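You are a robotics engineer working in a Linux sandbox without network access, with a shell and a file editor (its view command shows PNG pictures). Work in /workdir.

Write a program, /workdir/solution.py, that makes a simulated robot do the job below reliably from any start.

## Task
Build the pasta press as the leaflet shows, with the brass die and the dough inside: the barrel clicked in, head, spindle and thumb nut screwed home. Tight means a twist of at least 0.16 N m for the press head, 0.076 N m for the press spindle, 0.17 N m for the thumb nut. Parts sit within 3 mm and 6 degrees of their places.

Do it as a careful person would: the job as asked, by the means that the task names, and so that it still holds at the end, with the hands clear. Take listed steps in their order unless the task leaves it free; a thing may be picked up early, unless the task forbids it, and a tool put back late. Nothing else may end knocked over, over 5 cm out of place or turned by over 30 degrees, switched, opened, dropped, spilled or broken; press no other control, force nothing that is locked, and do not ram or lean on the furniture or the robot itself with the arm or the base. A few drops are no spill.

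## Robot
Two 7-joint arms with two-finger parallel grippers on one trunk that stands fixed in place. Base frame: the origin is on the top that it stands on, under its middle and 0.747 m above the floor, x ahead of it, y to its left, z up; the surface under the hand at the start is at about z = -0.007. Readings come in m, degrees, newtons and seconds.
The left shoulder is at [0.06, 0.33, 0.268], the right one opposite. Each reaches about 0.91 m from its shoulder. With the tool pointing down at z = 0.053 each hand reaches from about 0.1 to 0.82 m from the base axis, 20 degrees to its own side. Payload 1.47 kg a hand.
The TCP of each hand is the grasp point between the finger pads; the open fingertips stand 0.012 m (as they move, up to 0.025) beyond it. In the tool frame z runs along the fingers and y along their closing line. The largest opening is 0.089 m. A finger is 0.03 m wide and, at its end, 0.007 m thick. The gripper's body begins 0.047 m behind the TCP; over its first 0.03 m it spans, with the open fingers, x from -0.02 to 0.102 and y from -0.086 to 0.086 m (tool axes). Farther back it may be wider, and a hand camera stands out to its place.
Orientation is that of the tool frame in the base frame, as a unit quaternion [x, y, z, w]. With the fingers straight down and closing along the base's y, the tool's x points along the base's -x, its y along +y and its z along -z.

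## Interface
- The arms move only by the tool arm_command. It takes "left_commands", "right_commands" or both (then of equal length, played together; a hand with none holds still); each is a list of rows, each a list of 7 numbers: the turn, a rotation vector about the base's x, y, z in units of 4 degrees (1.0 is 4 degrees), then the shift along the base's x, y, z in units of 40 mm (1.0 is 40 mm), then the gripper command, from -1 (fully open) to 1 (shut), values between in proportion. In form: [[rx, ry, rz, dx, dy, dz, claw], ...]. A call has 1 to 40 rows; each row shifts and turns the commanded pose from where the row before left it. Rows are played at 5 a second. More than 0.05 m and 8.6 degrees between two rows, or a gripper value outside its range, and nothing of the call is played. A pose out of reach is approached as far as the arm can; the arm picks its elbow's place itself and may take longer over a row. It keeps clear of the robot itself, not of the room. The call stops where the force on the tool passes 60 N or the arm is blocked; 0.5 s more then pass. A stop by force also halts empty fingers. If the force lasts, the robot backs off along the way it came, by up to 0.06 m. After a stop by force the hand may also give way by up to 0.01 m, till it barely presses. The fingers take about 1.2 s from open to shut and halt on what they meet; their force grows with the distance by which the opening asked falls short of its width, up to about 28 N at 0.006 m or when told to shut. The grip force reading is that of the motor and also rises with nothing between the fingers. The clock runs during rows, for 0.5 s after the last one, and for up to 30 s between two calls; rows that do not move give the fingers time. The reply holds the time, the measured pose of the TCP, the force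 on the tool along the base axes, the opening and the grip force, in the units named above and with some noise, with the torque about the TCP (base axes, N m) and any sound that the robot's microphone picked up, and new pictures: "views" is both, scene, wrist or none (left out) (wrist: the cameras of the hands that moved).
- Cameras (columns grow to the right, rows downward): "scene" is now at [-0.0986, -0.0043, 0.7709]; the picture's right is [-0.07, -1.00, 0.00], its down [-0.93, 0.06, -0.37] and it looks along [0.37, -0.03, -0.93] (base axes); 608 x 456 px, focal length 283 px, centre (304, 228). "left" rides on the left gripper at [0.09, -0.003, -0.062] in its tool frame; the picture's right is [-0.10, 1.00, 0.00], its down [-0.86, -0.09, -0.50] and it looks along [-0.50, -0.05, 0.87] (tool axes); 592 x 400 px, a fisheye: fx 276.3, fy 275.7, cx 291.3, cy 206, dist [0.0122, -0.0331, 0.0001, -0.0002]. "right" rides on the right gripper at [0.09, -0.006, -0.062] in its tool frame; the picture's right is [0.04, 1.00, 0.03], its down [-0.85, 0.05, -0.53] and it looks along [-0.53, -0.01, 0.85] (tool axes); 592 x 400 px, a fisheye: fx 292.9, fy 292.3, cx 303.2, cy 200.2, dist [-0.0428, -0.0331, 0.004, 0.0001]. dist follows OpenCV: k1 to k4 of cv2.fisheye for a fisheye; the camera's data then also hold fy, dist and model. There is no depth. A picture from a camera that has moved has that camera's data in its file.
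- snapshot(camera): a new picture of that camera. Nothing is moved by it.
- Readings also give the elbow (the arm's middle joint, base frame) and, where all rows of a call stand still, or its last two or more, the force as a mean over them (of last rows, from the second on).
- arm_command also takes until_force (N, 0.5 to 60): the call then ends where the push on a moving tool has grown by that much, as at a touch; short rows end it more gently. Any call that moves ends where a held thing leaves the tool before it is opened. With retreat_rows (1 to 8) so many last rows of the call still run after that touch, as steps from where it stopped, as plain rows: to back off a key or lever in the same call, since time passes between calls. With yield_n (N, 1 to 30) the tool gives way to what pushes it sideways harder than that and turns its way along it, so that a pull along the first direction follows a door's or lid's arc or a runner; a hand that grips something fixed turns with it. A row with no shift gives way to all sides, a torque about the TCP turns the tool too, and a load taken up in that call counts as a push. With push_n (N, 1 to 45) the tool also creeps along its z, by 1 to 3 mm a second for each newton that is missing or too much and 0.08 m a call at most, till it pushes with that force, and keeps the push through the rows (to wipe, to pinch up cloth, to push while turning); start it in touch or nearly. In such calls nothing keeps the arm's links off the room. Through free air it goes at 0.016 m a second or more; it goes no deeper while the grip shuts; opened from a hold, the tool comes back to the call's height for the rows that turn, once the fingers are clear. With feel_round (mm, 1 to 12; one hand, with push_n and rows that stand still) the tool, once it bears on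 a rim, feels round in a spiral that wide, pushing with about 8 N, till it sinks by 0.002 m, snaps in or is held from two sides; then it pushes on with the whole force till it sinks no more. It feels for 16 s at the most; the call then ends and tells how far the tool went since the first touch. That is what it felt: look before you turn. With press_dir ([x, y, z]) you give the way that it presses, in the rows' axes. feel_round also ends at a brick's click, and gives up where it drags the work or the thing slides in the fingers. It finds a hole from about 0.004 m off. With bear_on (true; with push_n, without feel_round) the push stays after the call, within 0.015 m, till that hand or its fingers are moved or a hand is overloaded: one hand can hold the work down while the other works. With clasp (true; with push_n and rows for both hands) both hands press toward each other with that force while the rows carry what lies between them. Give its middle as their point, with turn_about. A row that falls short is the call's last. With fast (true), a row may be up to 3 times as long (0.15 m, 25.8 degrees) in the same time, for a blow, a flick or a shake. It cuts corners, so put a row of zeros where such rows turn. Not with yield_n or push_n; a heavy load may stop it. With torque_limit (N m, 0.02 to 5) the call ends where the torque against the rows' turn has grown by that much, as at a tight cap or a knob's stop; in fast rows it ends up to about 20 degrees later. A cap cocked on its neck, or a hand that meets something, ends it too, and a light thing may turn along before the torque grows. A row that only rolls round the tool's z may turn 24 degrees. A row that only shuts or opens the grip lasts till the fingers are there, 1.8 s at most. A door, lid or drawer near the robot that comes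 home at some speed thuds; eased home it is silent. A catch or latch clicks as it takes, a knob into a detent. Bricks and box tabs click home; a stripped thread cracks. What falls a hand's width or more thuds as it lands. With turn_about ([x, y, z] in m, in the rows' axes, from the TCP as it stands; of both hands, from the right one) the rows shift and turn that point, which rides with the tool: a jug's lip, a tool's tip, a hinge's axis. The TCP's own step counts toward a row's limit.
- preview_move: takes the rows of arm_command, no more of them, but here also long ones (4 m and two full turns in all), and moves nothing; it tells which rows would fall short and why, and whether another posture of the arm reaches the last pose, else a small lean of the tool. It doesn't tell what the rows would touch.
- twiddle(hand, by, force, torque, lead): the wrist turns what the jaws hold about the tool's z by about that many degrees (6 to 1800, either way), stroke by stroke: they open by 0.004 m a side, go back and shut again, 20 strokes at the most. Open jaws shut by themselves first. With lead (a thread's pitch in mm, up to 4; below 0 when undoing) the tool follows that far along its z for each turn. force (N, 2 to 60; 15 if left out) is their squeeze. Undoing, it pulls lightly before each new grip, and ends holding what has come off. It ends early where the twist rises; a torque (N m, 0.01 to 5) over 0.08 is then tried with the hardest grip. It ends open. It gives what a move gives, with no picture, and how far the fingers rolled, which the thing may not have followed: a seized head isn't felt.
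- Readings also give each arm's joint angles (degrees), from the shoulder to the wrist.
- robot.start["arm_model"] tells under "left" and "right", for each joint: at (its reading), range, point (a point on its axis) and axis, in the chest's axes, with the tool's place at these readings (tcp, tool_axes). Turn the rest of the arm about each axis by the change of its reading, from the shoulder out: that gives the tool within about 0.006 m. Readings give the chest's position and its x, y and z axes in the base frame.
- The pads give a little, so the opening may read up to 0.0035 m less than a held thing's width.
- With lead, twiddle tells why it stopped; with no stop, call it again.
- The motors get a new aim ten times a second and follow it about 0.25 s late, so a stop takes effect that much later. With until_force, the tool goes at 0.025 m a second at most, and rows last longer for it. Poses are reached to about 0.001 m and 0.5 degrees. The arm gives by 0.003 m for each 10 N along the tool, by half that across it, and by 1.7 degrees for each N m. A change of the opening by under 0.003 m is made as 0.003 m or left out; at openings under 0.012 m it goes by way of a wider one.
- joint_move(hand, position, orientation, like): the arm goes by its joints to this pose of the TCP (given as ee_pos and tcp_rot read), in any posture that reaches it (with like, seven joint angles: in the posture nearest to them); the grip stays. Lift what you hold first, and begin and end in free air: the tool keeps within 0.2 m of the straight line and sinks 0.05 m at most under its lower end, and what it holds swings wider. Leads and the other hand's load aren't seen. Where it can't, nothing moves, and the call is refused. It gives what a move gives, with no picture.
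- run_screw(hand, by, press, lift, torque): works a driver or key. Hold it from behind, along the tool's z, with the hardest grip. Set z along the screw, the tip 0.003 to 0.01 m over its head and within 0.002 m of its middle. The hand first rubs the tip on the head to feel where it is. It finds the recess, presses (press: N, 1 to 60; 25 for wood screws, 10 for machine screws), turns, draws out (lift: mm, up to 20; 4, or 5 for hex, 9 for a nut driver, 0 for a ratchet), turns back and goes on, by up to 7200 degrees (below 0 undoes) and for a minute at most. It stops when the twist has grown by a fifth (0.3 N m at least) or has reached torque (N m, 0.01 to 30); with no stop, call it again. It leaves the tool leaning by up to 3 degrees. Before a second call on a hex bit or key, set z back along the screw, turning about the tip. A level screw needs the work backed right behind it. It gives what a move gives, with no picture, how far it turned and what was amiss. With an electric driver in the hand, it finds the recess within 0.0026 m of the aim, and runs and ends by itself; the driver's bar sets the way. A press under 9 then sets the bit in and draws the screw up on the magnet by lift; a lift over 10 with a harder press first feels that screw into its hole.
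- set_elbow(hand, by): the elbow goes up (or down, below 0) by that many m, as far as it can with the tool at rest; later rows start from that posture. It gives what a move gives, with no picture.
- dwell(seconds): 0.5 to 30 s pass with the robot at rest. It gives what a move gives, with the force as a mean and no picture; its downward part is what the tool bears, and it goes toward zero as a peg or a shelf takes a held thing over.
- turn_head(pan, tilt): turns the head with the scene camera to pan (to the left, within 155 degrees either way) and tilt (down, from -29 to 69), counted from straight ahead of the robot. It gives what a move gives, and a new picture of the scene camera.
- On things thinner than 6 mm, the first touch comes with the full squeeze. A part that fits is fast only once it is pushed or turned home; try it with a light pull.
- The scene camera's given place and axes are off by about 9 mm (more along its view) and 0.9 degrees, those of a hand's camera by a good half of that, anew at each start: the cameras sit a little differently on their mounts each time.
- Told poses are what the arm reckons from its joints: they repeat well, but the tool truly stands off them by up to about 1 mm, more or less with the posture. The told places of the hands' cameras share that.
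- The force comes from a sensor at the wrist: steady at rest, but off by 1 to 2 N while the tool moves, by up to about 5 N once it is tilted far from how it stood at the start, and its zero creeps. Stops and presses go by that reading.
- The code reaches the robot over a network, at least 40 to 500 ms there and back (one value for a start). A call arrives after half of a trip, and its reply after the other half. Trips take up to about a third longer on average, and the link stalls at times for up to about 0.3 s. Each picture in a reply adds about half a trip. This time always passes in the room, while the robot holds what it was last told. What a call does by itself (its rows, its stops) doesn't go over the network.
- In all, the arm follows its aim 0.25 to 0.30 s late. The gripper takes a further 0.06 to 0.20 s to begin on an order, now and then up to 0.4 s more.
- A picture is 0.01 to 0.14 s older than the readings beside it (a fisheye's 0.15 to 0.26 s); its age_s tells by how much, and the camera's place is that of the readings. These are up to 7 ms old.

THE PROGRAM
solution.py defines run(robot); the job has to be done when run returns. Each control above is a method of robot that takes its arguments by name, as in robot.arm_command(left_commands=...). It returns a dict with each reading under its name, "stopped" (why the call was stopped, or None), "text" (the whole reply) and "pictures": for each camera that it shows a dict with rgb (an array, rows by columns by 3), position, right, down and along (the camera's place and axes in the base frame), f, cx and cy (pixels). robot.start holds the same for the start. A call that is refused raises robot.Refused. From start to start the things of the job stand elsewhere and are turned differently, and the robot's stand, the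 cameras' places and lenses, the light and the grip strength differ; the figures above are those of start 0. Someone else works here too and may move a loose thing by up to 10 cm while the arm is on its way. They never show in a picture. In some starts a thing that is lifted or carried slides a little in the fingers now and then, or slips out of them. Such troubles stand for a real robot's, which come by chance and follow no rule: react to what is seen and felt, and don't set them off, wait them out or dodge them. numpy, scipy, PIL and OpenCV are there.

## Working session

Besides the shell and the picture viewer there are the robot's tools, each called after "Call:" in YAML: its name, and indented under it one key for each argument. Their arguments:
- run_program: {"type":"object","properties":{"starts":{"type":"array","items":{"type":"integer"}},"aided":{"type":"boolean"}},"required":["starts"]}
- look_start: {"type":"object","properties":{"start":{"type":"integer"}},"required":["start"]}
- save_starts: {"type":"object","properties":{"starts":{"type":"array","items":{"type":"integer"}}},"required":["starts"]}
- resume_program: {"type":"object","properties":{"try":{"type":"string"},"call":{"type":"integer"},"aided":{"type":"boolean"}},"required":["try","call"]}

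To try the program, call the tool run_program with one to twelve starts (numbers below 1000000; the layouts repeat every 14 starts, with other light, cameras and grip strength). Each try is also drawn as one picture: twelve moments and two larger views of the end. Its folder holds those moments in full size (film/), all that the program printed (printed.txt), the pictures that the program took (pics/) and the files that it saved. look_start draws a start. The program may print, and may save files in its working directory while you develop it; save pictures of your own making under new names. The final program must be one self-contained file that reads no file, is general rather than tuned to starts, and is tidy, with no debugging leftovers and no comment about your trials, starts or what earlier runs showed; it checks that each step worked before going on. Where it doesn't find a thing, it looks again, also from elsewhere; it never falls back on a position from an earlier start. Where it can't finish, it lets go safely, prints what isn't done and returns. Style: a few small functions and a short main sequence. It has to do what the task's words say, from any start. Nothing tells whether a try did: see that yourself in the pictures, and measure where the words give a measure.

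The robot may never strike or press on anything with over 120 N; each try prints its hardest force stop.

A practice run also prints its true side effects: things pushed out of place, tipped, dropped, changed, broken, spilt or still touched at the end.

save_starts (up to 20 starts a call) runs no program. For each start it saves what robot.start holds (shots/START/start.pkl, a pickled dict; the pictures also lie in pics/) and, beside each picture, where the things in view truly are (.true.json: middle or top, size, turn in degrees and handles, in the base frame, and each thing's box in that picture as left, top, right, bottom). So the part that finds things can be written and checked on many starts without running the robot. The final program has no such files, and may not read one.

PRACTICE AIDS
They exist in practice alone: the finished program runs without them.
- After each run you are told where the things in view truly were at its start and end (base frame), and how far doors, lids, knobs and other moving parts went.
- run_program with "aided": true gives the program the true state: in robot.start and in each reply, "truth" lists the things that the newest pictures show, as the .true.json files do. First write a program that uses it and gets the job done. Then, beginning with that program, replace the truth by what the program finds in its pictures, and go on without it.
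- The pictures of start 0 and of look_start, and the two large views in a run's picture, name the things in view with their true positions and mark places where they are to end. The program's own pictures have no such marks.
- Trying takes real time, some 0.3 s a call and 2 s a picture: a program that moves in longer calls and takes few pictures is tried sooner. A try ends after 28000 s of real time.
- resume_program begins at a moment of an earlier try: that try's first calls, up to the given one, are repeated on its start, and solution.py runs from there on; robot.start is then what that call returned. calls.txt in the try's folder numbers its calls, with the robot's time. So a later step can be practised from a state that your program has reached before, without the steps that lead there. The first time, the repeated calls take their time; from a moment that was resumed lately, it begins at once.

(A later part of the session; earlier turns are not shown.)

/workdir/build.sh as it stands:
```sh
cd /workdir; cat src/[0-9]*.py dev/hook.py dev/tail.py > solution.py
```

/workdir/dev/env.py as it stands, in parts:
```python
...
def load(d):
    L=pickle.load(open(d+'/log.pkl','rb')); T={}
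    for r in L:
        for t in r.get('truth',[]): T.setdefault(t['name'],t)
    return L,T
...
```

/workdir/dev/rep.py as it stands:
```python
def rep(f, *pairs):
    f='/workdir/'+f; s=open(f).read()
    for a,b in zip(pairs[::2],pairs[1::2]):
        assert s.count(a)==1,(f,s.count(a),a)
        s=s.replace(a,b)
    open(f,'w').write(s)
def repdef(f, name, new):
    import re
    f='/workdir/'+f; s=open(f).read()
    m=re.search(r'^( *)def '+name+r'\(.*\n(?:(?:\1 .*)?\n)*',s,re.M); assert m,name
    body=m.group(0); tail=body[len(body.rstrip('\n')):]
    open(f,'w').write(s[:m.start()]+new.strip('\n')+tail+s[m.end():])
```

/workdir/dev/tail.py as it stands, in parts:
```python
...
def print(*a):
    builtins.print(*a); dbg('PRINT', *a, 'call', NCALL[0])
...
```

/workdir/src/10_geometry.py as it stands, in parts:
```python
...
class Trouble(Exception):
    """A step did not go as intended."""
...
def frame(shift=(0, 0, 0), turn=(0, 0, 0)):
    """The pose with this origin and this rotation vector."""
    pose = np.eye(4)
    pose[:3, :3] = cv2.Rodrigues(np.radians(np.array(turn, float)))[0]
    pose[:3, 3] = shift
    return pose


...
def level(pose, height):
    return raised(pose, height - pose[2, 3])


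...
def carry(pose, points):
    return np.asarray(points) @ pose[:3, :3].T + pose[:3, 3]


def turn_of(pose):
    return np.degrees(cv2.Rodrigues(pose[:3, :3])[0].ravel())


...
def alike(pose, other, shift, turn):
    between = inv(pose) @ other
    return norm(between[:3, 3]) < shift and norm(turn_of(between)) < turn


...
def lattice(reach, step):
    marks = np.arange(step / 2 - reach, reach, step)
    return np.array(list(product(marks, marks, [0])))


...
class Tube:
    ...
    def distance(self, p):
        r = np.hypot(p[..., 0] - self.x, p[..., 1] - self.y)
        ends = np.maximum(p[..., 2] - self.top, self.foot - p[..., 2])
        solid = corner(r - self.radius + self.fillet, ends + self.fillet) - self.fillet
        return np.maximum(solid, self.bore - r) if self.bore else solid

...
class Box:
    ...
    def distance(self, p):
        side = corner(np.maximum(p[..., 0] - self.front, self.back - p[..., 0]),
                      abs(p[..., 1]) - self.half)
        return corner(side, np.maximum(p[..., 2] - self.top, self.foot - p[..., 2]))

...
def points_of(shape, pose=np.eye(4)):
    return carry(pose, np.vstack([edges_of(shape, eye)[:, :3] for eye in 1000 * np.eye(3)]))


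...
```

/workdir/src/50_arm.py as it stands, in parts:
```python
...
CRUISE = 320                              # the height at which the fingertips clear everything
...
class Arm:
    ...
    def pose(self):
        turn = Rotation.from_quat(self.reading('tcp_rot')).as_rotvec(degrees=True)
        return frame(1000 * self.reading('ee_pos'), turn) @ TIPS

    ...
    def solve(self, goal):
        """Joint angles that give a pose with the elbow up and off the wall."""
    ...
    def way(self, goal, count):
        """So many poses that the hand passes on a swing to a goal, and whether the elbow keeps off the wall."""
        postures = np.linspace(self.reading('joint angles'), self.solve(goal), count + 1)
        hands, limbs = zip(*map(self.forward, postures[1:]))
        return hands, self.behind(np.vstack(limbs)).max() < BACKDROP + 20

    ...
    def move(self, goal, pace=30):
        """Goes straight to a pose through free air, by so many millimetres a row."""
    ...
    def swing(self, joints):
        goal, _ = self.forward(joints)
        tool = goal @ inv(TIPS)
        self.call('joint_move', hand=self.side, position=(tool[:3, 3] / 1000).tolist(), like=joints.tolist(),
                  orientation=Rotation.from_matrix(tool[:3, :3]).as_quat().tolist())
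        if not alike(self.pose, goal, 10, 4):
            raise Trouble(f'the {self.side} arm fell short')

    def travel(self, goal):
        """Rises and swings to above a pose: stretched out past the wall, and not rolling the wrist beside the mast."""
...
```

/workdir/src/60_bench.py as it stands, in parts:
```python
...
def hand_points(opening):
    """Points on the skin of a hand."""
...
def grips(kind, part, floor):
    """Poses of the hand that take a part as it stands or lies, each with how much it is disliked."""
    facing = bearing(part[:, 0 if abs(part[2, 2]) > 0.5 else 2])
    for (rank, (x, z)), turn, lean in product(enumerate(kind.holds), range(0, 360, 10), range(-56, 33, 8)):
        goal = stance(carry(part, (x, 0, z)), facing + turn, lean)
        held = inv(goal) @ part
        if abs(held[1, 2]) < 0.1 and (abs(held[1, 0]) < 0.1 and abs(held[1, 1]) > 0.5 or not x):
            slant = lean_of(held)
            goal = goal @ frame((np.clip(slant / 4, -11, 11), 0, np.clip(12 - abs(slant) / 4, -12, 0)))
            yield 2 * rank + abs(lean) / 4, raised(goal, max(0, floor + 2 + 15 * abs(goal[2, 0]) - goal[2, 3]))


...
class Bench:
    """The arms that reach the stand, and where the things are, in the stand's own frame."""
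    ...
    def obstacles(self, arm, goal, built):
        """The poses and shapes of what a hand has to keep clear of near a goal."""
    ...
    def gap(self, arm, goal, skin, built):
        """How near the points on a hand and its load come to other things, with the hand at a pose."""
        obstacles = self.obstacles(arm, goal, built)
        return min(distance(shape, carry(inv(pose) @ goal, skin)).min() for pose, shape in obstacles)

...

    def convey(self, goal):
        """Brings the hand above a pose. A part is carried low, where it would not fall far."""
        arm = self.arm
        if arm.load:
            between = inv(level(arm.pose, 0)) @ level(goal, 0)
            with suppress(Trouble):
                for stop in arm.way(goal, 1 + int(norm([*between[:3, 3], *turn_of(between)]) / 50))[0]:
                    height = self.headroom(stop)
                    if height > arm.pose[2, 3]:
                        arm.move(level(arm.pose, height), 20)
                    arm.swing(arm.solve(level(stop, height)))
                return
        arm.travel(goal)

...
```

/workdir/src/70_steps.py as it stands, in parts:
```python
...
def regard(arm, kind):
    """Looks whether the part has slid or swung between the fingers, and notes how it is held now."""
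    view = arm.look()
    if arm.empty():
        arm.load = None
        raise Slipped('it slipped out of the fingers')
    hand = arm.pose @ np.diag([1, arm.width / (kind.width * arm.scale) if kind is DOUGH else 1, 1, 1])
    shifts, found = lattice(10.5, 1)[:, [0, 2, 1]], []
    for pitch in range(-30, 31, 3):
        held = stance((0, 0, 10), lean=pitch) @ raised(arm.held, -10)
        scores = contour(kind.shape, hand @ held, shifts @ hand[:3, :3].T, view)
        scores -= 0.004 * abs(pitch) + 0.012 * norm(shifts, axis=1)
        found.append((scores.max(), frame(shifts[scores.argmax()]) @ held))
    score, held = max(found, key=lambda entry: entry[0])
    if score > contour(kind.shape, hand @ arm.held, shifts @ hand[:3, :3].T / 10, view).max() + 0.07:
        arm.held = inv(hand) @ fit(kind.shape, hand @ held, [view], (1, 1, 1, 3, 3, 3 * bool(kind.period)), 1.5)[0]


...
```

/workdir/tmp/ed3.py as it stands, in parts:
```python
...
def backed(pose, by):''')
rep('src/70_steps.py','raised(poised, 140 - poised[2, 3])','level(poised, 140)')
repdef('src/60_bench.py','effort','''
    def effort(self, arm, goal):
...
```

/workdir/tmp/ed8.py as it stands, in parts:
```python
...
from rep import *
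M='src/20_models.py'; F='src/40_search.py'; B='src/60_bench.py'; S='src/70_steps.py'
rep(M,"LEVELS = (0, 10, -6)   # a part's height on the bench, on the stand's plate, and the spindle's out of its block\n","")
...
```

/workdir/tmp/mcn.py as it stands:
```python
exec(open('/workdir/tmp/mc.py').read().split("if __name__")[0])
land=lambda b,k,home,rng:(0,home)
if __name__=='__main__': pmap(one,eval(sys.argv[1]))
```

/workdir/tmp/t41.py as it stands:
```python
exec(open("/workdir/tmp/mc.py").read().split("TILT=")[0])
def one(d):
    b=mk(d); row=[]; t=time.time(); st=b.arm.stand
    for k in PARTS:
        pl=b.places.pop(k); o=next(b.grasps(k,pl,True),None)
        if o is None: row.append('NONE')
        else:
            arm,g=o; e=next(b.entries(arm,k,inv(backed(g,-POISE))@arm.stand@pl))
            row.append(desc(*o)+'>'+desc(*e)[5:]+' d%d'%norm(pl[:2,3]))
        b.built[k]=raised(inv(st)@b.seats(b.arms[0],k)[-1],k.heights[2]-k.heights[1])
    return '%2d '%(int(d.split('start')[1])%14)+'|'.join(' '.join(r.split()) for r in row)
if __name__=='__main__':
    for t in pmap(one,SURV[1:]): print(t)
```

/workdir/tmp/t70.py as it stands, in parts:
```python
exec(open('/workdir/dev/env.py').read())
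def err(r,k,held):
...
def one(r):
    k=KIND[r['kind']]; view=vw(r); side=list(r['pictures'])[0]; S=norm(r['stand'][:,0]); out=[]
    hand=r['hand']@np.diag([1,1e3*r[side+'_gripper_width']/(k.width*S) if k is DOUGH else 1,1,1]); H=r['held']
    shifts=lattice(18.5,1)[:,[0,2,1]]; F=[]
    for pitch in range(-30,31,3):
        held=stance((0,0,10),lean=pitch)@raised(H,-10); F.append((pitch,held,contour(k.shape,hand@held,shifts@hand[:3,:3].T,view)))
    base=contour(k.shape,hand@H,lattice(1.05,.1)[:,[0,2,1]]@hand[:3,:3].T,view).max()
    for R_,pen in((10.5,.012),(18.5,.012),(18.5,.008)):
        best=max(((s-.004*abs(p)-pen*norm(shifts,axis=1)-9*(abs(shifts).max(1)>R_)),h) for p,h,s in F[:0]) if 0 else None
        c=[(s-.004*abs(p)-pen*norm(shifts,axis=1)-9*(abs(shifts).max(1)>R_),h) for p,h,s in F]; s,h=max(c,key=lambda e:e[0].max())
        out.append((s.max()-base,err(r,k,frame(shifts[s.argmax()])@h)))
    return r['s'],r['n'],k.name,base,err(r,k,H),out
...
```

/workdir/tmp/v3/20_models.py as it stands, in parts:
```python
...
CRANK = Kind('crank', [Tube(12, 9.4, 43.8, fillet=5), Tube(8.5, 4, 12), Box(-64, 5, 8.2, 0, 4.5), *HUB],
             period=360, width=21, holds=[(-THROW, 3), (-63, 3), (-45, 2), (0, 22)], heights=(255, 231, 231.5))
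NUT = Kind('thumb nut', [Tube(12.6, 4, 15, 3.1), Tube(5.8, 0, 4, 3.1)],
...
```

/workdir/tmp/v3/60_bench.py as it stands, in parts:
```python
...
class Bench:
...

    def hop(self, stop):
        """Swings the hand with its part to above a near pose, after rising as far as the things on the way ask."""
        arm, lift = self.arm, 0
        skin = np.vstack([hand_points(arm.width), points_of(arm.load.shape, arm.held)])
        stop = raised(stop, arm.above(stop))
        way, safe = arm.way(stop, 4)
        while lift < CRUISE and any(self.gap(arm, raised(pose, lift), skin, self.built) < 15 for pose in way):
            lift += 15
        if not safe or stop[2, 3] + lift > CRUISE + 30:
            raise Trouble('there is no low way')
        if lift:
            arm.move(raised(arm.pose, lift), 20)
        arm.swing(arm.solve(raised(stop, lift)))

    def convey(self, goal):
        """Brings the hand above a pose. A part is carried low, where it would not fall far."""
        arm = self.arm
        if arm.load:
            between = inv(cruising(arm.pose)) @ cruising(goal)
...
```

```bash
cd /workdir && python - <<'EOF'
s=open('tmp/t70.py').read()
s=s.replace("((10.5,.012),(18.5,.012),(18.5,.008))","((18.5,.02),)").replace("c=[(s-.004*abs(p)-pen*norm(shifts,axis=1)-9*(abs(shifts).max(1)>R_),h)","c=[(s*(1-.007*abs(p)-pen*norm(shifts,axis=1)),h)")
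open('tmp/t70.py','w').write(s)
import sys; sys.path.insert(0,'/workdir/dev')
from rep import *
rep('src/70_steps.py','lattice(10.5, 1)[:, [0, 2, 1]]','lattice(18.5, 1)[:, [0, 2, 1]]','scores -= 0.004 * abs(pitch) + 0.012 * norm(shifts, axis=1)','scores *= 1 - 0.007 * abs(pitch) - 0.02 * norm(shifts, axis=1)','hand[:3, :3].T / 10, view','hand[:3, :3].T / 18, view')
EOF
OMP_NUM_THREADS=1 timeout 400 python tmp/t70.py | awk '$(NF-1)>=0.065 || NF==1'
cat > tmp/t71.py <<'EOF'
exec(open('/workdir/tmp/mcn.py').read().split("if __name__=='__main__': pmap")[0])
_h=Bench.headroom
def h(b,stop):
    try: return _h(b,stop)
    except Trouble:
        arm=b.arm; skin=np.vstack([hand_points(arm.width), points_of(arm.load.shape, arm.held)])
        for z in (arm.pose[2,3],100,200,320):
            try: way,safe=arm.way(level(stop,z),4)
            except Trouble: print(round(z),'unreach'); continue
            print(round(z),safe,min((round(distance(sh,carry(inv(p)@level(w,z),skin)).min()),str(sh[0])[:25],w[:2,3].round().tolist()) for w in way for p,sh in b.obstacles(arm,w,b.built)))
        raise
Bench.headroom=h
for a in [(0,1,0),(3,6,0),(4,6,0),(6,1,0),(9,6,0),(10,1,0)]: one(a)
EOF
OMP_NUM_THREADS=1 python tmp/t71.py
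```

```text
367
1005 292 barrel base 0.47 e2 | 0.08 e1
1005 418 piston base 0.12 e5 | 0.45 e1
111 359 barrel base 0.34 e3 | 0.15 e1
111 404 brass die base 0.22 e4 | 0.40 e1
111 588 head base 0.32 e3 | 0.20 e1
1002 274 barrel base 0.11 e16 | 0.10 e2
1002 280 barrel base 0.09 e16 | 0.10 e2
1002 284 barrel base 0.13 e16 | 0.08 e2
1002 290 barrel base 0.14 e16 | 0.07 e5
1002 294 barrel base 0.12 e16 | 0.10 e2
1002 300 barrel base 0.11 e17 | 0.14 e1
1002 304 barrel base 0.13 e18 | 0.12 e2
1002 310 barrel base 0.12 e18 | 0.12 e2
1002 314 barrel base 0.16 e18 | 0.10 e2
1002 602 spindle base 0.41 e2 | 0.07 e2
200 589 head base 0.41 e6 | 0.16 e1
201 646 head base 0.09 e8 | 0.57 e1
202 357 dough base 0.44 e2 | 0.12 e2
205 437 dough base 0.39 e4 | 0.13 e1
208 105 barrel base 0.27 e5 | 0.22 e1
208 549 spindle base 0.40 e3 | 0.14 e1
37 True (-7, 'Tube(radius=58, foot=-10,', [65.0, -123.0])
100 True (-8, 'Tube(radius=58, foot=-10,', [65.0, -121.0])
200 True (-17, 'Tube(radius=58, foot=-10,', [66.0, -107.0])
320 True (-20, 'Tube(radius=58, foot=-10,', [66.0, -84.0])
(0, 1, 0)|6|brass die|0|[-127, 239]|g8 HIGH ok|3
39 True (-18, 'Tube(radius=58, foot=-10,', [56.0, -132.0])
100 True (-14, 'Tube(radius=58, foot=-10,', [56.0, -132.0])
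200 True (-16, 'Tube(radius=58, foot=-10,', [50.0, -133.0])
320 True (-20, 'Tube(radius=58, foot=-10,', [44.0, -119.0])
(3, 6, 0)|3|crank|0|[-113, -224]|g16 HIGH ok|2
30 True (-4, 'Tube(radius=58, foot=-10,', [69.0, -164.0])
100 True (4, 'Tube(radius=58, foot=-10,', [69.0, -164.0])
200 True (-4, 'Tube(radius=58, foot=-10,', [68.0, -163.0])
320 True (-18, 'Tube(radius=58, foot=-10,', [65.0, -146.0])
(4, 6, 0)|4|crank|0|[-103, -240]|g24 HIGH ok|2
38 True (-12, 'Tube(radius=58, foot=-10,', [23.0, 161.0])
100 True (-12, 'Tube(radius=58, foot=-10,', [23.0, 161.0])
200 True (-12, 'Tube(radius=58, foot=-10,', [23.0, 161.0])
320 True (-20, 'Tube(radius=58, foot=-10,', [14.0, 146.0])
(6, 1, 0)|11|brass die|0|[-174, 222]|g24 HIGH ok|4
32 True (-11, 'Tube(radius=58, foot=-10,', [65.0, -144.0])
100 True (14, 'Tube(radius=58, foot=-10,', [72.0, -130.0])
200 True (9, 'Tube(radius=58, foot=-10,', [65.0, -130.0])
320 True (6, 'Tube(radius=58, foot=-10,', [58.0, -130.0])
(9, 6, 0)|0|crank|0|[-138, -199]|g16 HIGH ok|2
38 True (-19, 'Tube(radius=58, foot=-10,', [36.0, 139.0])
100 True (-15, 'Tube(radius=58, foot=-10,', [36.0, 139.0])
200 True (-15, 'Tube(radius=58, foot=-10,', [32.0, 140.0])
320 True (-20, 'Tube(radius=58, foot=-10,', [26.0, 127.0])
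(10, 1, 0)|8|brass die|0|[-176, 198]|g16 HIGH ok|5
```

```bash
cd /workdir && cat > tmp/ed4.py <<'EOF'
import sys; sys.path.insert(0,'/workdir/dev')
from rep import *
repdef('src/60_bench.py','headroom','''
    def hop(self, stop):
        """Swings the hand with its part to above a near pose: as low as it can, and drawn in if the mast is in the way."""
        def room(pose):
            return min(self.gap(arm, pose, skin, self.built), *carry(inv(arm.stand) @ pose, skin)[:, 2])

        arm = self.arm
        skin = np.vstack([hand_points(arm.width), points_of(arm.load.shape, arm.held)])
        for share, height in product((0, 0.1, 0.2, 0.3), np.arange(arm.pose[2, 3], CRUISE + 30, 15)):
            goal, safe = level(frame(share * (arm.pivots[0] - stop[:3, 3])) @ stop, height), False
            with suppress(Trouble):
                way, safe = arm.way(goal, 4)
            if safe and all(room(level(pose, height)) > 15 for pose in way):
                if height > arm.pose[2, 3]:
                    arm.move(level(arm.pose, height), 20)
                return arm.swing(arm.solve(goal))
        raise Trouble('there is no low way')
''')
repdef('src/60_bench.py','convey','''
    def convey(self, goal):
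        """Brings the hand above a pose. A part is carried low, where it would not fall far."""
        arm = self.arm
        if arm.load:
            between = inv(level(arm.pose, 0)) @ level(goal, 0)
            with suppress(Trouble):
                for stop in arm.way(goal, 1 + int(norm([*between[:3, 3], *turn_of(between)]) / 50))[0]:
                    self.hop(stop)
                if alike(level(arm.pose, 0), level(goal, 0), 10, 5):
                    return
        arm.travel(goal)
''')
EOF
python tmp/ed4.py; (time OMP_NUM_THREADS=1 timeout 570 python tmp/mcn.py "[(0,1,0),(3,6,0),(4,6,0),(6,1,0),(9,6,0),(10,1,0),(8,1,0)]" ) 2>&1 | grep -v '^$' | head -8; for r in 042 044; do grep -h -B1 -A0 -E "take/grip/rest" runs/${r}_*/dbg.txt | grep -A1 "sight crank" | grep take/ | awk '{print $13,$14}' | tr '\n' ';'; done; echo; python - <<'EOF'
import re
for l in open('/workdir/tmp/t41.txt'): pass
EOF
sed -i 's/row.append(desc(\*o)+.>./row.append(("x%d "%(inv(arm.stand@pl)@backed(g,-POISE))[0,3] if k is CRANK else "")+desc(*o)+">"/; s/    for k in PARTS:/    for k in PARTS:\n        if k is not CRANK and len(sys.argv)>1: b.places.pop(k); b.built[k]=raised(inv(st)@b.seats(b.arms[0],k)[-1],k.heights[2]-k.heights[1]); continue/; s/b.grasps(k,pl,True)/chain(b.grasps(k,pl),b.grasps(k,pl,3))/' tmp/t41.py; OMP_NUM_THREADS=1 python tmp/t41.py c | tr '\n' ';'
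```

```text
(0, 1, 0)|6|brass die|0|[-127, 239]|g8 HIGH ok|4
(3, 6, 0)|3|crank|0|[-113, -224]|g16 ok|5
(4, 6, 0)|4|crank|0|[-103, -240]|g24 ok|4
(9, 6, 0)|0|crank|0|[-138, -199]|g16 ok|3
(6, 1, 0)|11|brass die|0|[-174, 222]|g24 HIGH ok|7
(8, 1, 0)|13|brass die|0|[3, 280]|g0 ok|1
(10, 1, 0)|8|brass die|0|[-176, 198]|g16 HIGH ok|7
real	0m18.245s
0.06 w23.2;0.34 w22.8;1.51 w23.9;-0.48 w23.7;-0.62 w17.9;-0.28 w22.6;0.11 w20.8;0.33 w23.2;-0.13 w16.8;-0.34 w23.1;-0.36 w22.4;0.38 w22.0;2.35 w0.0;0.18 w22.9;0.05 w23.7;0.25 w22.1;0.36 w16.8;0.56 w18.9;-0.15 w24.8;0.88 w24.8;0.24 w23.2;-0.25 w23.2;0.02 w22.8;3.33 w24.8;1.63 w24.5;0.77 w22.9;-0.5 w22.4;-0.72 w24.0;-0.43 w24.5;-0.03 w22.8;
 6 x-76 r212 17 8 e 1> -12 8 e 1 d249; 9 x-73 r197 15 8 e 1> -5 8 e 0 d225; 2 x3 r159 -18 16 e 2> -22 16 e 1 d202; 3 x-59 r166 9 16 e 1> -11 16 e 0 d250; 4 x-39 r137 29 24 e 5> -9 24 e 0 d261; 7 x2 r188 48 16 e 6> 45 16 e 3 d215;11 x3 r171 -12 16 e 1> -23 16 e 1 d215;12 x-75 l548 12 0 e 0> 8 0 e 0 d225;13 x-80 r134 3 24 e 0> -14 24 e 2 d219; 0 x-59 r170 -2 16 e 0> -5 16 e 0 d242; 8 x-45 r220 -160 0 e 0> -10 0 e 0 d154; 1 x-75 l619 20 0 e13> 10 0 e 0 d261; 5 x-75 l561 87 0 e 0> 9 0 e 0 d136;10 x-73 l663 43 -8 e26> 100 -8 e 0 d242;
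```

```bash
cd /workdir && python - <<'EOF'
import sys; sys.path.insert(0,'/workdir/dev')
from rep import *
rep('src/60_bench.py','floor + 2 + 15 * abs','floor + 1 + 16 * abs')
rep('src/20_models.py','(-45, 2)','(-45, 1)')
EOF
cat > tmp/t71.py <<'EOF'
exec(open('/workdir/tmp/mcn.py').read().split("if __name__=='__main__': pmap")[0])
_h=Bench.hop
def h(b,stop):
    try: return _h(b,stop)
    except Trouble:
        arm=b.arm; skin=np.vstack([hand_points(arm.width), points_of(arm.load.shape, arm.held)]); print('at',arm.pose[:3,3].round(),'to',stop[:2,3].round())
        for sh_ in (0,.1,.2,.3):
          row=[]
          for z in (arm.pose[2,3],100,160):
            try: way,safe=arm.way(level(frame(sh_*(arm.pivots[0]-stop[:3,3]))@stop,z),4)
            except Trouble: row.append('unr'); continue
            row.append(min((round(distance(sh,carry(inv(p)@level(w,z),skin)).min()),str(sh[0])[5:14]) for w in way for p,sh in b.obstacles(arm,w,b.built)))
          print(sh_,row)
        raise
Bench.hop=h
for a in [(0,1,0),(6,1,0),(10,1,0)]: one(a)
EOF
OMP_NUM_THREADS=1 python tmp/t71.py
```

```text
at [  35. -123.   37.] to [  93. -127.]
0 [(-7, 'radius=58'), (-8, 'radius=58'), (-12, 'radius=58')]
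0.1 [(-3, 'radius=58'), (-2, 'radius=58'), (-7, 'radius=58')]
0.2 ['unr', (5, 'radius=58'), (-1, 'radius=58')]
0.3 ['unr', (11, 'radius=58'), (5, 'radius=58')]
(0, 1, 0)|6|brass die|0|[-127, 239]|g8 HIGH ok|4
at [ 30. 195.  38.] to [ 38. 118.]
0 [(-28, 'radius=58'), (-20, 'radius=58'), (-20, 'radius=58')]
0.1 [(-28, 'radius=58'), (-20, 'radius=58'), (-20, 'radius=58')]
0.2 [(-17, 'radius=58'), (-15, 'radius=58'), (-15, 'radius=58')]
0.3 [(-5, 'radius=58'), (1, 'radius=58'), (-2, 'radius=58')]
(6, 1, 0)|11|brass die|0|[-174, 222]|g24 HIGH ok|6
at [ 41. 177.  68.] to [51. 96.]
0 [(-19, 'radius=58'), (-19, 'radius=58'), (-19, 'radius=58')]
0.1 [(-12, 'radius=58'), (-12, 'radius=58'), (-12, 'radius=58')]
0.2 [(-4, 'radius=58'), (-4, 'radius=58'), (-7, 'radius=58')]
0.3 [(9, 'radius=58'), (9, 'radius=58'), (8, 'radius=58')]
(10, 1, 0)|8|brass die|0|[-176, 198]|g16 HIGH ok|7
```

```bash
cd /workdir && sed -i 's/product((0, 0.1, 0.2, 0.3), np.arange/product((0, 0.15, 0.3, 0.4), np.arange/' src/60_bench.py; sed -i 's/(0,.1,.2,.3)/(.3,.4,.5)/; s/\[(0,1,0),(6,1,0),(10,1,0)\]/[(0,1,0),(3,6,0),(4,6,0),(6,1,0),(9,6,0),(10,1,0)]/' tmp/t71.py; OMP_NUM_THREADS=1 python tmp/t71.py
```

```text
at [  35. -123.   37.] to [  93. -127.]
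0.3 ['unr', (11, 'radius=58'), (5, 'radius=58')]
0.4 ['unr', 'unr', (8, 'radius=58')]
0.5 ['unr', 'unr', (11, 'radius=58')]
(0, 1, 0)|6|brass die|0|[-127, 239]|g8 HIGH ok|4
(3, 6, 0)|3|crank|0|[-113, -224]|g16 ok|4
(4, 6, 0)|4|crank|0|[-103, -240]|g24 ok|3
(6, 1, 0)|11|brass die|0|[-174, 222]|g24 ok|8
(9, 6, 0)|0|crank|0|[-138, -199]|g16 ok|3
(10, 1, 0)|8|brass die|0|[-176, 198]|g16 ok|9
```

```bash
cd /workdir && sh build.sh; python -c "import ast;ast.parse(open('solution.py').read())"; (OMP_NUM_THREADS=1 nohup python tmp/mc.py "[(l,k,s) for s in range(2,5) for l in range(14) for k in range(8)]" > tmp/mc3.txt 2>&1 &); python -c "print([(s,s%14) for s in range(2002,2016)])"
```

```text
[(2002, 0), (2003, 1), (2004, 2), (2005, 3), (2006, 4), (2007, 5), (2008, 6), (2009, 7), (2010, 8), (2011, 9), (2012, 10), (2013, 11), (2014, 12), (2015, 13)]
```

Call:
run_program:
  starts: [2002,2003,2004,2005,2006,2007,2008,2009,2010,2012,2013,2015]
  aided: true

```text
start 2002: the program ran to its end; ended at 1592 s after 776 calls; force stops 0; side effects: none; picture: runs/045_start2002/film.png
truly, at the start (base frame, m): brass die middle [0.109, 0.192, 0.002], turned -119.0 degrees; pasta dough middle [0.329, 0.203, 0.011], turned -66.0 degrees; press piston middle [0.27, 0.114, 0.004], turned -62.0 degrees; press crank middle [0.053, -0.2, 0.017], turned -90.0 degrees; press barrel middle [0.322, 0.007, 0.039], turned -89.0 degrees; press head middle [0.159, -0.15, 0.008], turned -77.0 degrees; press spindle middle [0.285, -0.176, 0.052], turned -122.0 degrees; thumb nut middle [0.188, -0.299, 0.001], turned -53.0 degrees; pasta press leaflet middle [0.5, -0.026, 0.125], turned -97.0 degrees; spindle block middle [0.285, -0.176, 0.01], turned -122.0 degrees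; dowel middle [0.295, 0.411, 0.016], turned 178.0 degrees; dowel middle [0.248, 0.413, 0.016], turned 178.0 degrees; dowel middle [0.199, 0.414, 0.016], turned -2.0 degrees
truly, at the end (base frame, m): 
dough: it is not where it was
thumb nut: it slipped out of the fingers
thumb nut: the fingers did not take it
thumb nut: the fingers did not take it
Stopped, as the thumb nut could not be fitted. Not fitted: thumb nut

start 2003: the program ran to its end; ended at 1414 s after 556 calls; force stops 0; side effects: none; picture: runs/045_start2003/film.png
truly, at the start (base frame, m): brass die middle [0.426, 0.126, -0.001], turned 68.0 degrees; pasta dough middle [0.296, 0.342, 0.008], turned 45.0 degrees; press piston middle [0.431, 0.247, 0.001], turned 20.0 degrees; press crank middle [0.71, 0.399, 0.013], turned 25.0 degrees; press barrel middle [0.404, 0.327, 0.032], turned 70.0 degrees; press head middle [0.638, 0.262, 0.005], turned 68.0 degrees; press spindle middle [0.6, 0.458, 0.044], turned 17.0 degrees; thumb nut middle [0.511, 0.496, -0.001], turned 38.0 degrees; pasta press leaflet middle [0.379, 0.604, 0.121], turned 42.0 degrees; spindle block middle [0.6, 0.458, 0.007], turned 17.0 degrees
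truly, at the end (base frame, m): press crank middle [0.534, 0.335, 0.233], turned -25.0 degrees; press barrel middle [0.501, 0.35, 0.11], turned 45.0 degrees; press head middle [0.501, 0.35, 0.15], turned -97.0 degrees; press spindle middle [0.501, 0.35, 0.188], turned 67.0 degrees; thumb nut middle [0.501, 0.35, 0.23], turned 38.0 degrees; rack head middle [0.226, -0.149, 0.003], turned 133.0 degrees; spindle block middle [0.6, 0.458, 0.007], turned 17.0 degrees; pasta press leaflet middle [0.379, 0.604, 0.121], turned 42.0 degrees; steel die middle [0.48, 0.18, -0.001], turned 63.0 degrees
brass die: it is not where it was
The pasta press is built.

start 2004: the program ran to its end; ended at 1519 s after 591 calls; force stops 1, the hardest at 60 N; side effects: none; picture: runs/045_start2004/film.png
truly, at the start (base frame, m): brass die middle [0.084, 0.201, 0.0], turned -66.0 degrees; pasta dough middle [0.272, 0.149, 0.01], turned -81.0 degrees; press piston middle [0.2, 0.201, 0.002], turned -97.0 degrees; press crank middle [0.057, -0.145, 0.016], turned -97.0 degrees; press barrel middle [0.24, 0.072, 0.037], turned -75.0 degrees; press head middle [0.14, -0.166, 0.007], turned -97.0 degrees; press spindle middle [0.271, -0.179, 0.05], turned -83.0 degrees; thumb nut middle [0.13, -0.268, 0.0], turned -107.0 degrees; pasta press leaflet middle [0.486, -0.023, 0.12], turned -101.0 degrees; dowel middle [0.3, 0.414, 0.013], turned -4.0 degrees; dowel middle [0.255, 0.417, 0.013], turned -4.0 degrees; dowel middle [0.21, 0.419, 0.013], turned -4.0 degrees; dowel rest middle [0.234, 0.418, 0.002], turned -94.0 degrees; dowel middle [0.165, 0.422, 0.013], turned -4.0 degrees; spindle block middle [0.271, -0.179, 0.009], turned -83.0 degrees; steel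 die middle [0.098, 0.111, 0.0], turned -74.0 degrees
truly, at the end (base frame, m): press piston middle [0.198, -0.026, 0.147], turned -130.0 degrees; press crank middle [0.194, 0.014, 0.26], turned 95.0 degrees; press barrel middle [0.198, -0.026, 0.124], turned 86.0 degrees; press head middle [0.198, -0.026, 0.169], turned 105.0 degrees; press spindle middle [0.198, -0.026, 0.21], turned 8.0 degrees; thumb nut middle [0.198, -0.026, 0.257], turned -108.0 degrees; dowel middle [0.3, 0.414, 0.013], turned -4.0 degrees; dowel middle [0.255, 0.417, 0.013], turned -4.0 degrees; dowel middle [0.21, 0.419, 0.013], turned -4.0 degrees; dowel rest middle [0.234, 0.418, 0.002], turned -94.0 degrees; dowel middle [0.165, 0.422, 0.013], turned -4.0 degrees; spindle block middle [0.27, -0.179, 0.009], turned -84.0 degrees; rack knob middle [0.179, 0.577, 0.01], turned -94.0 degrees; pasta press leaflet middle [0.486, -0.023, 0.12], turned -101.0 degrees; steel die middle [0.098, 0.111, 0.0], turned -74.0 degrees
The pasta press is built.

start 2005: the program ran to its end; ended at 1525 s after 644 calls; force stops 1, the hardest at 60 N; side effects: none; picture: runs/045_start2005/film.png
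truly, at the start (base frame, m): brass die middle [0.112, 0.221, 0.008], turned -66.0 degrees; pasta dough middle [0.348, 0.178, 0.017], turned -124.0 degrees; press piston middle [0.188, 0.217, 0.01], turned -115.0 degrees; press crank middle [0.049, -0.202, 0.022], turned -73.0 degrees; press barrel middle [0.213, 0.089, 0.042], turned -38.0 degrees; press head middle [0.144, -0.17, 0.014], turned -82.0 degrees; press spindle middle [0.253, -0.141, 0.055], turned -105.0 degrees; thumb nut middle [0.225, -0.271, 0.007], turned -66.0 degrees; pasta press leaflet middle [0.431, -0.152, 0.125], turned -88.0 degrees; dowel middle [0.29, 0.421, 0.023], turned 177.0 degrees; dowel middle [0.242, 0.424, 0.023], turned 177.0 degrees; dowel middle [0.193, 0.426, 0.023], turned 177.0 degrees; dowel rest middle [0.216, 0.425, 0.011], turned -93.0 degrees; dowel middle [0.141, 0.429, 0.023], turned -3.0 degrees; mill paddle middle [0.233, -0.457, 0.045], turned -63.0 degrees; drying rack leaflet middle [0.515, 0.704, 0.125], turned -93.0 degrees
truly, at the end (base frame, m): press piston middle [0.187, -0.019, 0.147], turned -147.0 degrees; press crank middle [0.192, -0.057, 0.254], turned -83.0 degrees; press barrel middle [0.187, -0.019, 0.124], turned -90.0 degrees; press head middle [0.187, -0.019, 0.167], turned -24.0 degrees; press spindle middle [0.187, -0.019, 0.206], turned -172.0 degrees; thumb nut middle [0.187, -0.019, 0.251], turned 91.0 degrees; dowel middle [0.29, 0.421, 0.023], turned 177.0 degrees; dowel middle [0.242, 0.424, 0.023], turned 177.0 degrees; dowel middle [0.193, 0.426, 0.023], turned 177.0 degrees; dowel rest middle [0.216, 0.425, 0.011], turned -93.0 degrees; dowel middle [0.141, 0.429, 0.023], turned -3.0 degrees; spindle block middle [0.253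, -0.141, 0.016], turned -105.0 degrees; pasta press leaflet middle [0.431, -0.152, 0.125], turned -88.0 degrees; steel die middle [0.084, 0.117, 0.008], turned -73.0 degrees; rack knob middle [0.159, 0.583, 0.019], turned -93.0 degrees
brass die: it slipped out of the fingers
The pasta press is built.

start 2006: the program ran to its end; ended at 1476 s after 634 calls; force stops 0; side effects: none; picture: runs/045_start2006/film.png
truly, at the start (base frame, m): brass die middle [0.231, 0.067, -0.002], turned -105.0 degrees; pasta dough middle [0.312, 0.098, 0.006], turned -121.0 degrees; press piston middle [0.187, 0.231, -0.001], turned -68.0 degrees; press crank middle [0.075, -0.216, 0.011], turned -62.0 degrees; press barrel middle [0.118, 0.014, 0.03], turned -71.0 degrees; press head middle [0.17, -0.175, 0.003], turned -121.0 degrees; press spindle middle [0.263, -0.205, 0.041], turned -119.0 degrees; thumb nut middle [0.078, -0.135, -0.003], turned -117.0 degrees; pasta press leaflet middle [0.445, -0.149, 0.126], turned -97.0 degrees; spindle block middle [0.263, -0.205, 0.005], turned -119.0 degrees; dowel middle [0.301, 0.411, 0.011], turned -4.0 degrees; dowel middle [0.257, 0.414, 0.011], turned -4.0 degrees; steel die middle [0.1, 0.108, -0.002], turned -74.0 degrees; dowel middle [0.213, 0.417, 0.011], turned -4.0 degrees; dowel rest middle [0.236, 0.415, 0.0], turned -94.0 degrees; dowel middle [0.169, 0.419, 0.011], turned -4.0 degrees
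truly, at the end (base frame, m): press piston middle [0.203, -0.029, 0.126], turned -98.0 degrees; press crank middle [0.169, -0.039, 0.226], turned -164.0 degrees; press barrel middle [0.203, -0.029, 0.106], turned -94.0 degrees; press head middle [0.203, -0.029, 0.146], turned 170.0 degrees; press spindle middle [0.203, -0.029, 0.182], turned -162.0 degrees; thumb nut middle [0.203, -0.029, 0.223], turned -53.0 degrees; dowel middle [0.301, 0.411, 0.011], turned -4.0 degrees; dowel middle [0.257, 0.414, 0.011], turned -4.0 degrees; dowel middle [0.213, 0.417, 0.011], turned -4.0 degrees; dowel rest middle [0.236, 0.415, 0.0], turned -94.0 degrees; dowel middle [0.169, 0.419, 0.011], turned -4.0 degrees; pasta press leaflet middle [0.445, -0.149, 0.126], turned -97.0 degrees; rack knob middle [0.181, 0.574, 0.008], turned -94.0 degrees
brass die: it is not where it was
The pasta press is built.

start 2007: the program ran to its end; ended at 1474 s after 621 calls; force stops 0; side effects: none; picture: runs/045_start2007/film.png
truly, at the start (base frame, m): brass die middle [0.465, 0.124, -0.001], turned 56.0 degrees; pasta dough middle [0.229, 0.347, 0.008], turned 25.0 degrees; press piston middle [0.334, 0.263, 0.001], turned 33.0 degrees; press crank middle [0.624, 0.312, 0.014], turned 82.0 degrees; press barrel middle [0.369, 0.428, 0.035], turned 64.0 degrees; press head middle [0.593, 0.473, 0.005], turned 47.0 degrees; press spindle middle [0.556, 0.563, 0.048], turned 40.0 degrees; thumb nut middle [0.64, 0.589, -0.002], turned 52.0 degrees; pasta press leaflet middle [0.294, 0.642, 0.127], turned 47.0 degrees; spindle block middle [0.556, 0.563, 0.007], turned 40.0 degrees; steel die middle [0.486, 0.223, -0.001], turned 68.0 degrees; rack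 head middle [0.263, -0.128, 0.003], turned 138.0 degrees
truly, at the end (base frame, m): press crank middle [0.529, 0.406, 0.256], turned 20.0 degrees; press barrel middle [0.492, 0.392, 0.121], turned 47.0 degrees; press head middle [0.492, 0.392, 0.166], turned 160.0 degrees; press spindle middle [0.492, 0.392, 0.207], turned 114.0 degrees; thumb nut middle [0.492, 0.393, 0.253], turned -16.0 degrees; rack head middle [0.263, -0.128, 0.003], turned 138.0 degrees; spindle block middle [0.555, 0.562, 0.007], turned 40.0 degrees; steel die middle [0.486, 0.223, -0.001], turned 68.0 degrees
brass die: it is not where it was
spindle: it slipped out of the fingers
The pasta press is built.

start 2008: the program ran to its end; ended at 1320 s after 508 calls; force stops 0; side effects: none; picture: runs/045_start2008/film.png
truly, at the start (base frame, m): brass die middle [0.037, -0.125, -0.001], turned -64.0 degrees; pasta dough middle [0.227, -0.145, 0.008], turned -83.0 degrees; press piston middle [0.124, -0.107, 0.001], turned -115.0 degrees; press crank middle [0.105, -0.57, 0.014], turned -64.0 degrees; press barrel middle [0.169, -0.229, 0.035], turned -57.0 degrees; press head middle [0.164, -0.456, 0.005], turned -107.0 degrees; press spindle middle [0.258, -0.459, 0.048], turned -103.0 degrees; thumb nut middle [0.283, -0.559, -0.002], turned -79.0 degrees; sieve disk middle [0.178, -0.81, 0.002], turned -84.0 degrees; dowel middle [0.222, 0.095, 0.013], turned 6.0 degrees; mill paddle middle [0.316, -0.78, 0.037], turned -54.0 degrees; dowel middle [0.174, 0.09, 0.013], turned 6.0 degrees; cross bar middle [0.082, -0.982, 0.0], turned 6.0 degrees; dowel middle [0.127, 0.085, 0.013], turned 6.0 degrees; dowel rest middle [0.152, 0.087, 0.001], turned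 -84.0 degrees
truly, at the end (base frame, m): brass die middle [0.196, -0.356, 0.088], turned 140.0 degrees; pasta dough middle [0.195, -0.356, 0.114], turned -156.0 degrees; press piston middle [0.196, -0.355, 0.144], turned 153.0 degrees; press crank middle [0.234, -0.344, 0.255], turned 17.0 degrees; press barrel middle [0.196, -0.355, 0.12], turned -84.0 degrees; press head middle [0.196, -0.355, 0.164], turned -102.0 degrees; press spindle middle [0.196, -0.355, 0.205], turned 110.0 degrees; thumb nut middle [0.196, -0.355, 0.251], turned -127.0 degrees; drying rack leaflet middle [0.4, 0.413, 0.12], turned -84.0 degrees; dowel middle [0.222, 0.095, 0.013], turned 6.0 degrees; rack knob middle [0.07, 0.234, 0.01], turned -84.0 degrees; spindle block middle [0.258, -0.459, 0.007], turned -103.0 degrees; dowel middle [0.174, 0.09, 0.013], turned 6.0 degrees; pasta press leaflet middle [0.466, -0.331, 0.12], turned -94.0 degrees; steel die middle [0.073, -0.239, -0.001], turned -64.0 degrees
The pasta press is built.

start 2009: the program ran to its end; ended at 1490 s after 636 calls; force stops 0; side effects: none; picture: runs/045_start2009/film.png
truly, at the start (base frame, m): brass die middle [0.064, 0.191, 0.006], turned -107.0 degrees; pasta dough middle [0.304, 0.184, 0.015], turned -104.0 degrees; press piston middle [0.182, 0.203, 0.008], turned -74.0 degrees; press crank middle [0.012, -0.116, 0.021], turned -76.0 degrees; press barrel middle [0.224, 0.068, 0.042], turned -79.0 degrees; press head middle [0.152, -0.168, 0.012], turned -85.0 degrees; press spindle middle [0.291, -0.196, 0.055], turned -84.0 degrees; thumb nut middle [0.212, -0.234, 0.005], turned -94.0 degrees; pasta press leaflet middle [0.481, 0.017, 0.126], turned -92.0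 degrees; spindle block middle [0.291, -0.196, 0.014], turned -84.0 degrees; dowel middle [0.274, 0.423, 0.019], turned -179.0 degrees; dowel middle [0.23, 0.422, 0.019], turned -179.0 degrees; dowel middle [0.183, 0.421, 0.019], turned 1.0 degrees; dowel rest middle [0.206, 0.422, 0.008], turned -89.0 degrees; dowel middle [0.14, 0.421, 0.019], turned -179.0 degrees
truly, at the end (base frame, m): press crank middle [0.176, -0.049, 0.263], turned -140.0 degrees; press barrel middle [0.206, -0.023, 0.128], turned 91.0 degrees; press head middle [0.206, -0.023, 0.173], turned -43.0 degrees; press spindle middle [0.206, -0.023, 0.213], turned 42.0 degrees; thumb nut middle [0.206, -0.023, 0.26], turned 129.0 degrees; dowel middle [0.274, 0.423, 0.019], turned -179.0 degrees; dowel middle [0.23, 0.422, 0.019], turned -179.0 degrees; dowel middle [0.183, 0.421, 0.019], turned 1.0 degrees; dowel rest middle [0.206, 0.422, 0.008], turned -89.0 degrees; dowel middle [0.14, 0.421, 0.019], turned -179.0 degrees; pasta press leaflet middle [0.481, 0.017, 0.126], turned -92.0 degrees; steel die middle [0.095, 0.105, 0.006], turned -69.0 degrees; spindle block middle [0.291, -0.196, 0.014], turned -84.0 degrees
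crank: it is not where it was
The pasta press is built.

start 2010: the program ran to its end; ended at 1952 s after 839 calls; force stops 0; side effects: none; picture: runs/045_start2010/film.png
truly, at the start (base frame, m): brass die middle [0.032, 0.186, 0.003], turned -112.0 degrees; pasta dough middle [0.378, 0.098, 0.012], turned -89.0 degrees; press piston middle [0.1, 0.208, 0.005], turned -108.0 degrees; press crank middle [0.06, -0.117, 0.018], turned -70.0 degrees; press barrel middle [0.206, 0.084, 0.039], turned -74.0 degrees; press head middle [0.141, -0.179, 0.009], turned -108.0 degrees; press spindle middle [0.318, -0.166, 0.052], turned -109.0 degrees; thumb nut middle [0.229, -0.271, 0.002], turned -110.0 degrees; pasta press leaflet middle [0.513, 0.024, 0.127], turned -97.0 degrees; spindle block middle [0.318, -0.166, 0.011], turned -109.0 degrees; dowel middle [0.316, 0.392, 0.016], turned 173.0 degrees; dowel middle [0.271, 0.397, 0.016], turned 173.0 degrees; dowel middle [0.226, 0.402, 0.016], turned 173.0 degrees; dowel rest middle [0.247, 0.4, 0.005], turned -97.0 degrees; dowel middle [0.181, 0.407, 0.016], turned 173.0 degrees; steel die middle [0.097, 0.1, 0.003], turned -77.0 degrees
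truly, at the end (base frame, m): press crank middle [0.22, -0.014, 0.259], turned 44.0 degrees; press barrel middle [0.191, -0.042, 0.125], turned -96.0 degrees; press head middle [0.191, -0.042, 0.169], turned 102.0 degrees; press spindle middle [0.191, -0.042, 0.21], turned -131.0 degrees; thumb nut middle [0.191, -0.042, 0.257], turned -87.0 degrees; dowel middle [0.316, 0.392, 0.016], turned 173.0 degrees; dowel middle [0.271, 0.397, 0.016], turned 173.0 degrees; dowel middle [0.226, 0.402, 0.016], turned 173.0 degrees; dowel rest middle [0.247, 0.4, 0.005], turned -97.0 degrees; dowel middle [0.181, 0.407, 0.016], turned 173.0 degrees; pasta press leaflet middle [0.513, 0.024, 0.127], turned -97.0 degrees; spindle block middle [0.318, -0.166, 0.011], turned -109.0 degrees; steel die middle [0.097, 0.1, 0.003], turned -77.0 degrees
dough: it slipped out of the fingers
dough: it slipped out of the fingers
dough: it has to be set down and taken anew
crank: it slipped out of the fingers
The pasta press is built.

start 2012: the program ran to its end; ended at 1232 s after 497 calls; force stops 0; side effects: none; picture: runs/045_start2012/film.png
truly, at the start (base frame, m): brass die middle [0.494, 0.088, 0.001], turned 40.0 degrees; pasta dough middle [0.348, 0.266, 0.011], turned 32.0 degrees; press piston middle [0.427, 0.154, 0.003], turned 15.0 degrees; press crank middle [0.757, 0.372, 0.017], turned 44.0 degrees; press barrel middle [0.425, 0.308, 0.038], turned 55.0 degrees; press head middle [0.626, 0.29, 0.007], turned 6.0 degrees; press spindle middle [0.629, 0.437, 0.052], turned 73.0 degrees; thumb nut middle [0.666, 0.517, 0.0], turned 14.0 degrees; pasta press leaflet middle [0.394, 0.597, 0.12], turned 62.0 degrees; rack head middle [0.262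, -0.148, 0.005], turned 134.0 degrees; spindle block middle [0.629, 0.437, 0.01], turned 73.0 degrees
truly, at the end (base frame, m): press crank middle [0.53, 0.396, 0.267], turned 83.0 degrees; press barrel middle [0.526, 0.356, 0.127], turned -136.0 degrees; press head middle [0.526, 0.356, 0.173], turned 66.0 degrees; press spindle middle [0.526, 0.356, 0.215], turned 176.0 degrees; thumb nut middle [0.526, 0.356, 0.264], turned 92.0 degrees; rack head middle [0.262, -0.148, 0.005], turned 134.0 degrees; spindle block middle [0.629, 0.437, 0.01], turned 73.0 degrees; pasta press leaflet middle [0.394, 0.597, 0.12], turned 62.0 degrees; steel die middle [0.508, 0.187, 0.001], turned 64.0 degrees; rack knob middle [0.136, -0.104, 0.011], turned 44.0 degrees
The pasta press is built.

start 2013: the program ran to its end; ended at 1571 s after 678 calls; force stops 0; side effects: none; picture: runs/045_start2013/film.png
truly, at the start (base frame, m): brass die middle [0.023, 0.209, 0.003], turned -121.0 degrees; pasta dough middle [0.206, 0.1, 0.012], turned -114.0 degrees; press piston middle [0.256, 0.238, 0.005], turned -71.0 degrees; press crank middle [0.071, -0.135, 0.018], turned -88.0 degrees; press barrel middle [0.322, 0.034, 0.038], turned -24.0 degrees; press head middle [0.135, -0.008, 0.009], turned -85.0 degrees; press spindle middle [0.185, -0.147, 0.05], turned -62.0 degrees; thumb nut middle [0.326, -0.18, 0.003], turned -111.0 degrees; pasta press leaflet middle [0.476, 0.081, 0.125], turned -88.0 degrees; dowel middle [0.259, 0.445, 0.017], turned -177.0 degrees; dowel middle [0.213, 0.442, 0.017], turned -177.0 degrees; spindle block middle [0.185, -0.147, 0.011], turned -62.0 degrees; dowel rest middle [0.189, 0.441, 0.006], turned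 -87.0 degrees; drying rack leaflet middle [0.457, 0.75, 0.125], turned -87.0 degrees; dowel middle [0.165, 0.44, 0.017], turned 3.0 degrees; dowel middle [0.121, 0.437, 0.017], turned -177.0 degrees
truly, at the end (base frame, m): press piston middle [0.207, -0.004, 0.143], turned -72.0 degrees; press crank middle [0.227, 0.029, 0.249], turned 59.0 degrees; press barrel middle [0.207, -0.004, 0.12], turned -87.0 degrees; press head middle [0.207, -0.004, 0.163], turned -75.0 degrees; press spindle middle [0.207, -0.004, 0.202], turned 61.0 degrees; thumb nut middle [0.207, -0.004, 0.246], turned -75.0 degrees; dowel middle [0.259, 0.445, 0.017], turned -177.0 degrees; dowel middle [0.213, 0.442, 0.017], turned -177.0 degrees; dowel middle [0.165, 0.44, 0.017], turned 3.0 degrees; pasta press leaflet middle [0.476, 0.081, 0.125], turned -88.0 degrees; dowel rest middle [0.189, 0.441, 0.006], turned -87.0 degrees; dowel middle [0.121, 0.437, 0.017], turned -177.0 degrees; spindle block middle [0.185, -0.147, 0.011], turned -62.0 degrees; steel die middle [0.091, 0.12, 0.003], turned -67.0 degrees
dough: it is not where it was
crank: it has to be set down and taken anew
The pasta press is built.

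start 2015: the program ran to its end; ended at 1448 s after 539 calls; force stops 0; side effects: none; picture: runs/045_start2015/film.png
truly, at the start (base frame, m): brass die middle [0.177, -0.073, -0.001], turned -77.0 degrees; pasta dough middle [0.258, -0.152, 0.008], turned -80.0 degrees; press piston middle [0.091, -0.159, 0.001], turned -66.0 degrees; press crank middle [0.054, -0.484, 0.014], turned -89.0 degrees; press barrel middle [0.227, -0.243, 0.034], turned -55.0 degrees; press head middle [0.187, -0.507, 0.005], turned -62.0 degrees; press spindle middle [0.285, -0.456, 0.047], turned -107.0 degrees; thumb nut middle [0.156, -0.607, -0.001], turned -75.0 degrees; sieve disk middle [0.182, -0.81, 0.002], turned -84.0 degrees; mill paddle middle [0.319, -0.781, 0.04], turned -54.0 degrees; cross bar middle [0.084, -0.981, 0.0], turned 6.0 degrees; dowel middle [0.225, 0.094, 0.012], turned 6.0 degrees; dowel middle [0.182, 0.09, 0.012], turned 6.0 degrees; dowel middle [0.14, 0.085, 0.012], turned 6.0 degrees; dowel rest middle [0.162, 0.088, 0.001], turned -84.0 degrees
truly, at the end (base frame, m): brass die middle [0.203, -0.356, 0.087], turned -177.0 degrees; pasta dough middle [0.204, -0.357, 0.112], turned 131.0 degrees; press piston middle [0.203, -0.356, 0.14], turned -159.0 degrees; press crank middle [0.24, -0.343, 0.249], turned 19.0 degrees; press barrel middle [0.204, -0.355, 0.118], turned -85.0 degrees; press head middle [0.204, -0.355, 0.161], turned -105.0 degrees; press spindle middle [0.204, -0.355, 0.2], turned -69.0 degrees; thumb nut middle [0.204, -0.355, 0.246], turned -49.0 degrees; drying rack leaflet middle [0.413, 0.411, 0.135], turned -84.0 degrees; dowel middle [0.225, 0.094, 0.012], turned 6.0 degrees; spindle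 block middle [0.285, -0.456, 0.007], turned -107.0 degrees; rack knob middle [0.081, 0.235, 0.008], turned -84.0 degrees; pasta press leaflet middle [0.488, -0.398, 0.135], turned -73.0 degrees; dowel middle [0.182, 0.09, 0.012], turned 6.0 degrees; steel die middle [0.081, -0.238, -0.001], turned -64.0 degrees
dough: it is not where it was
The pasta press is built.
```

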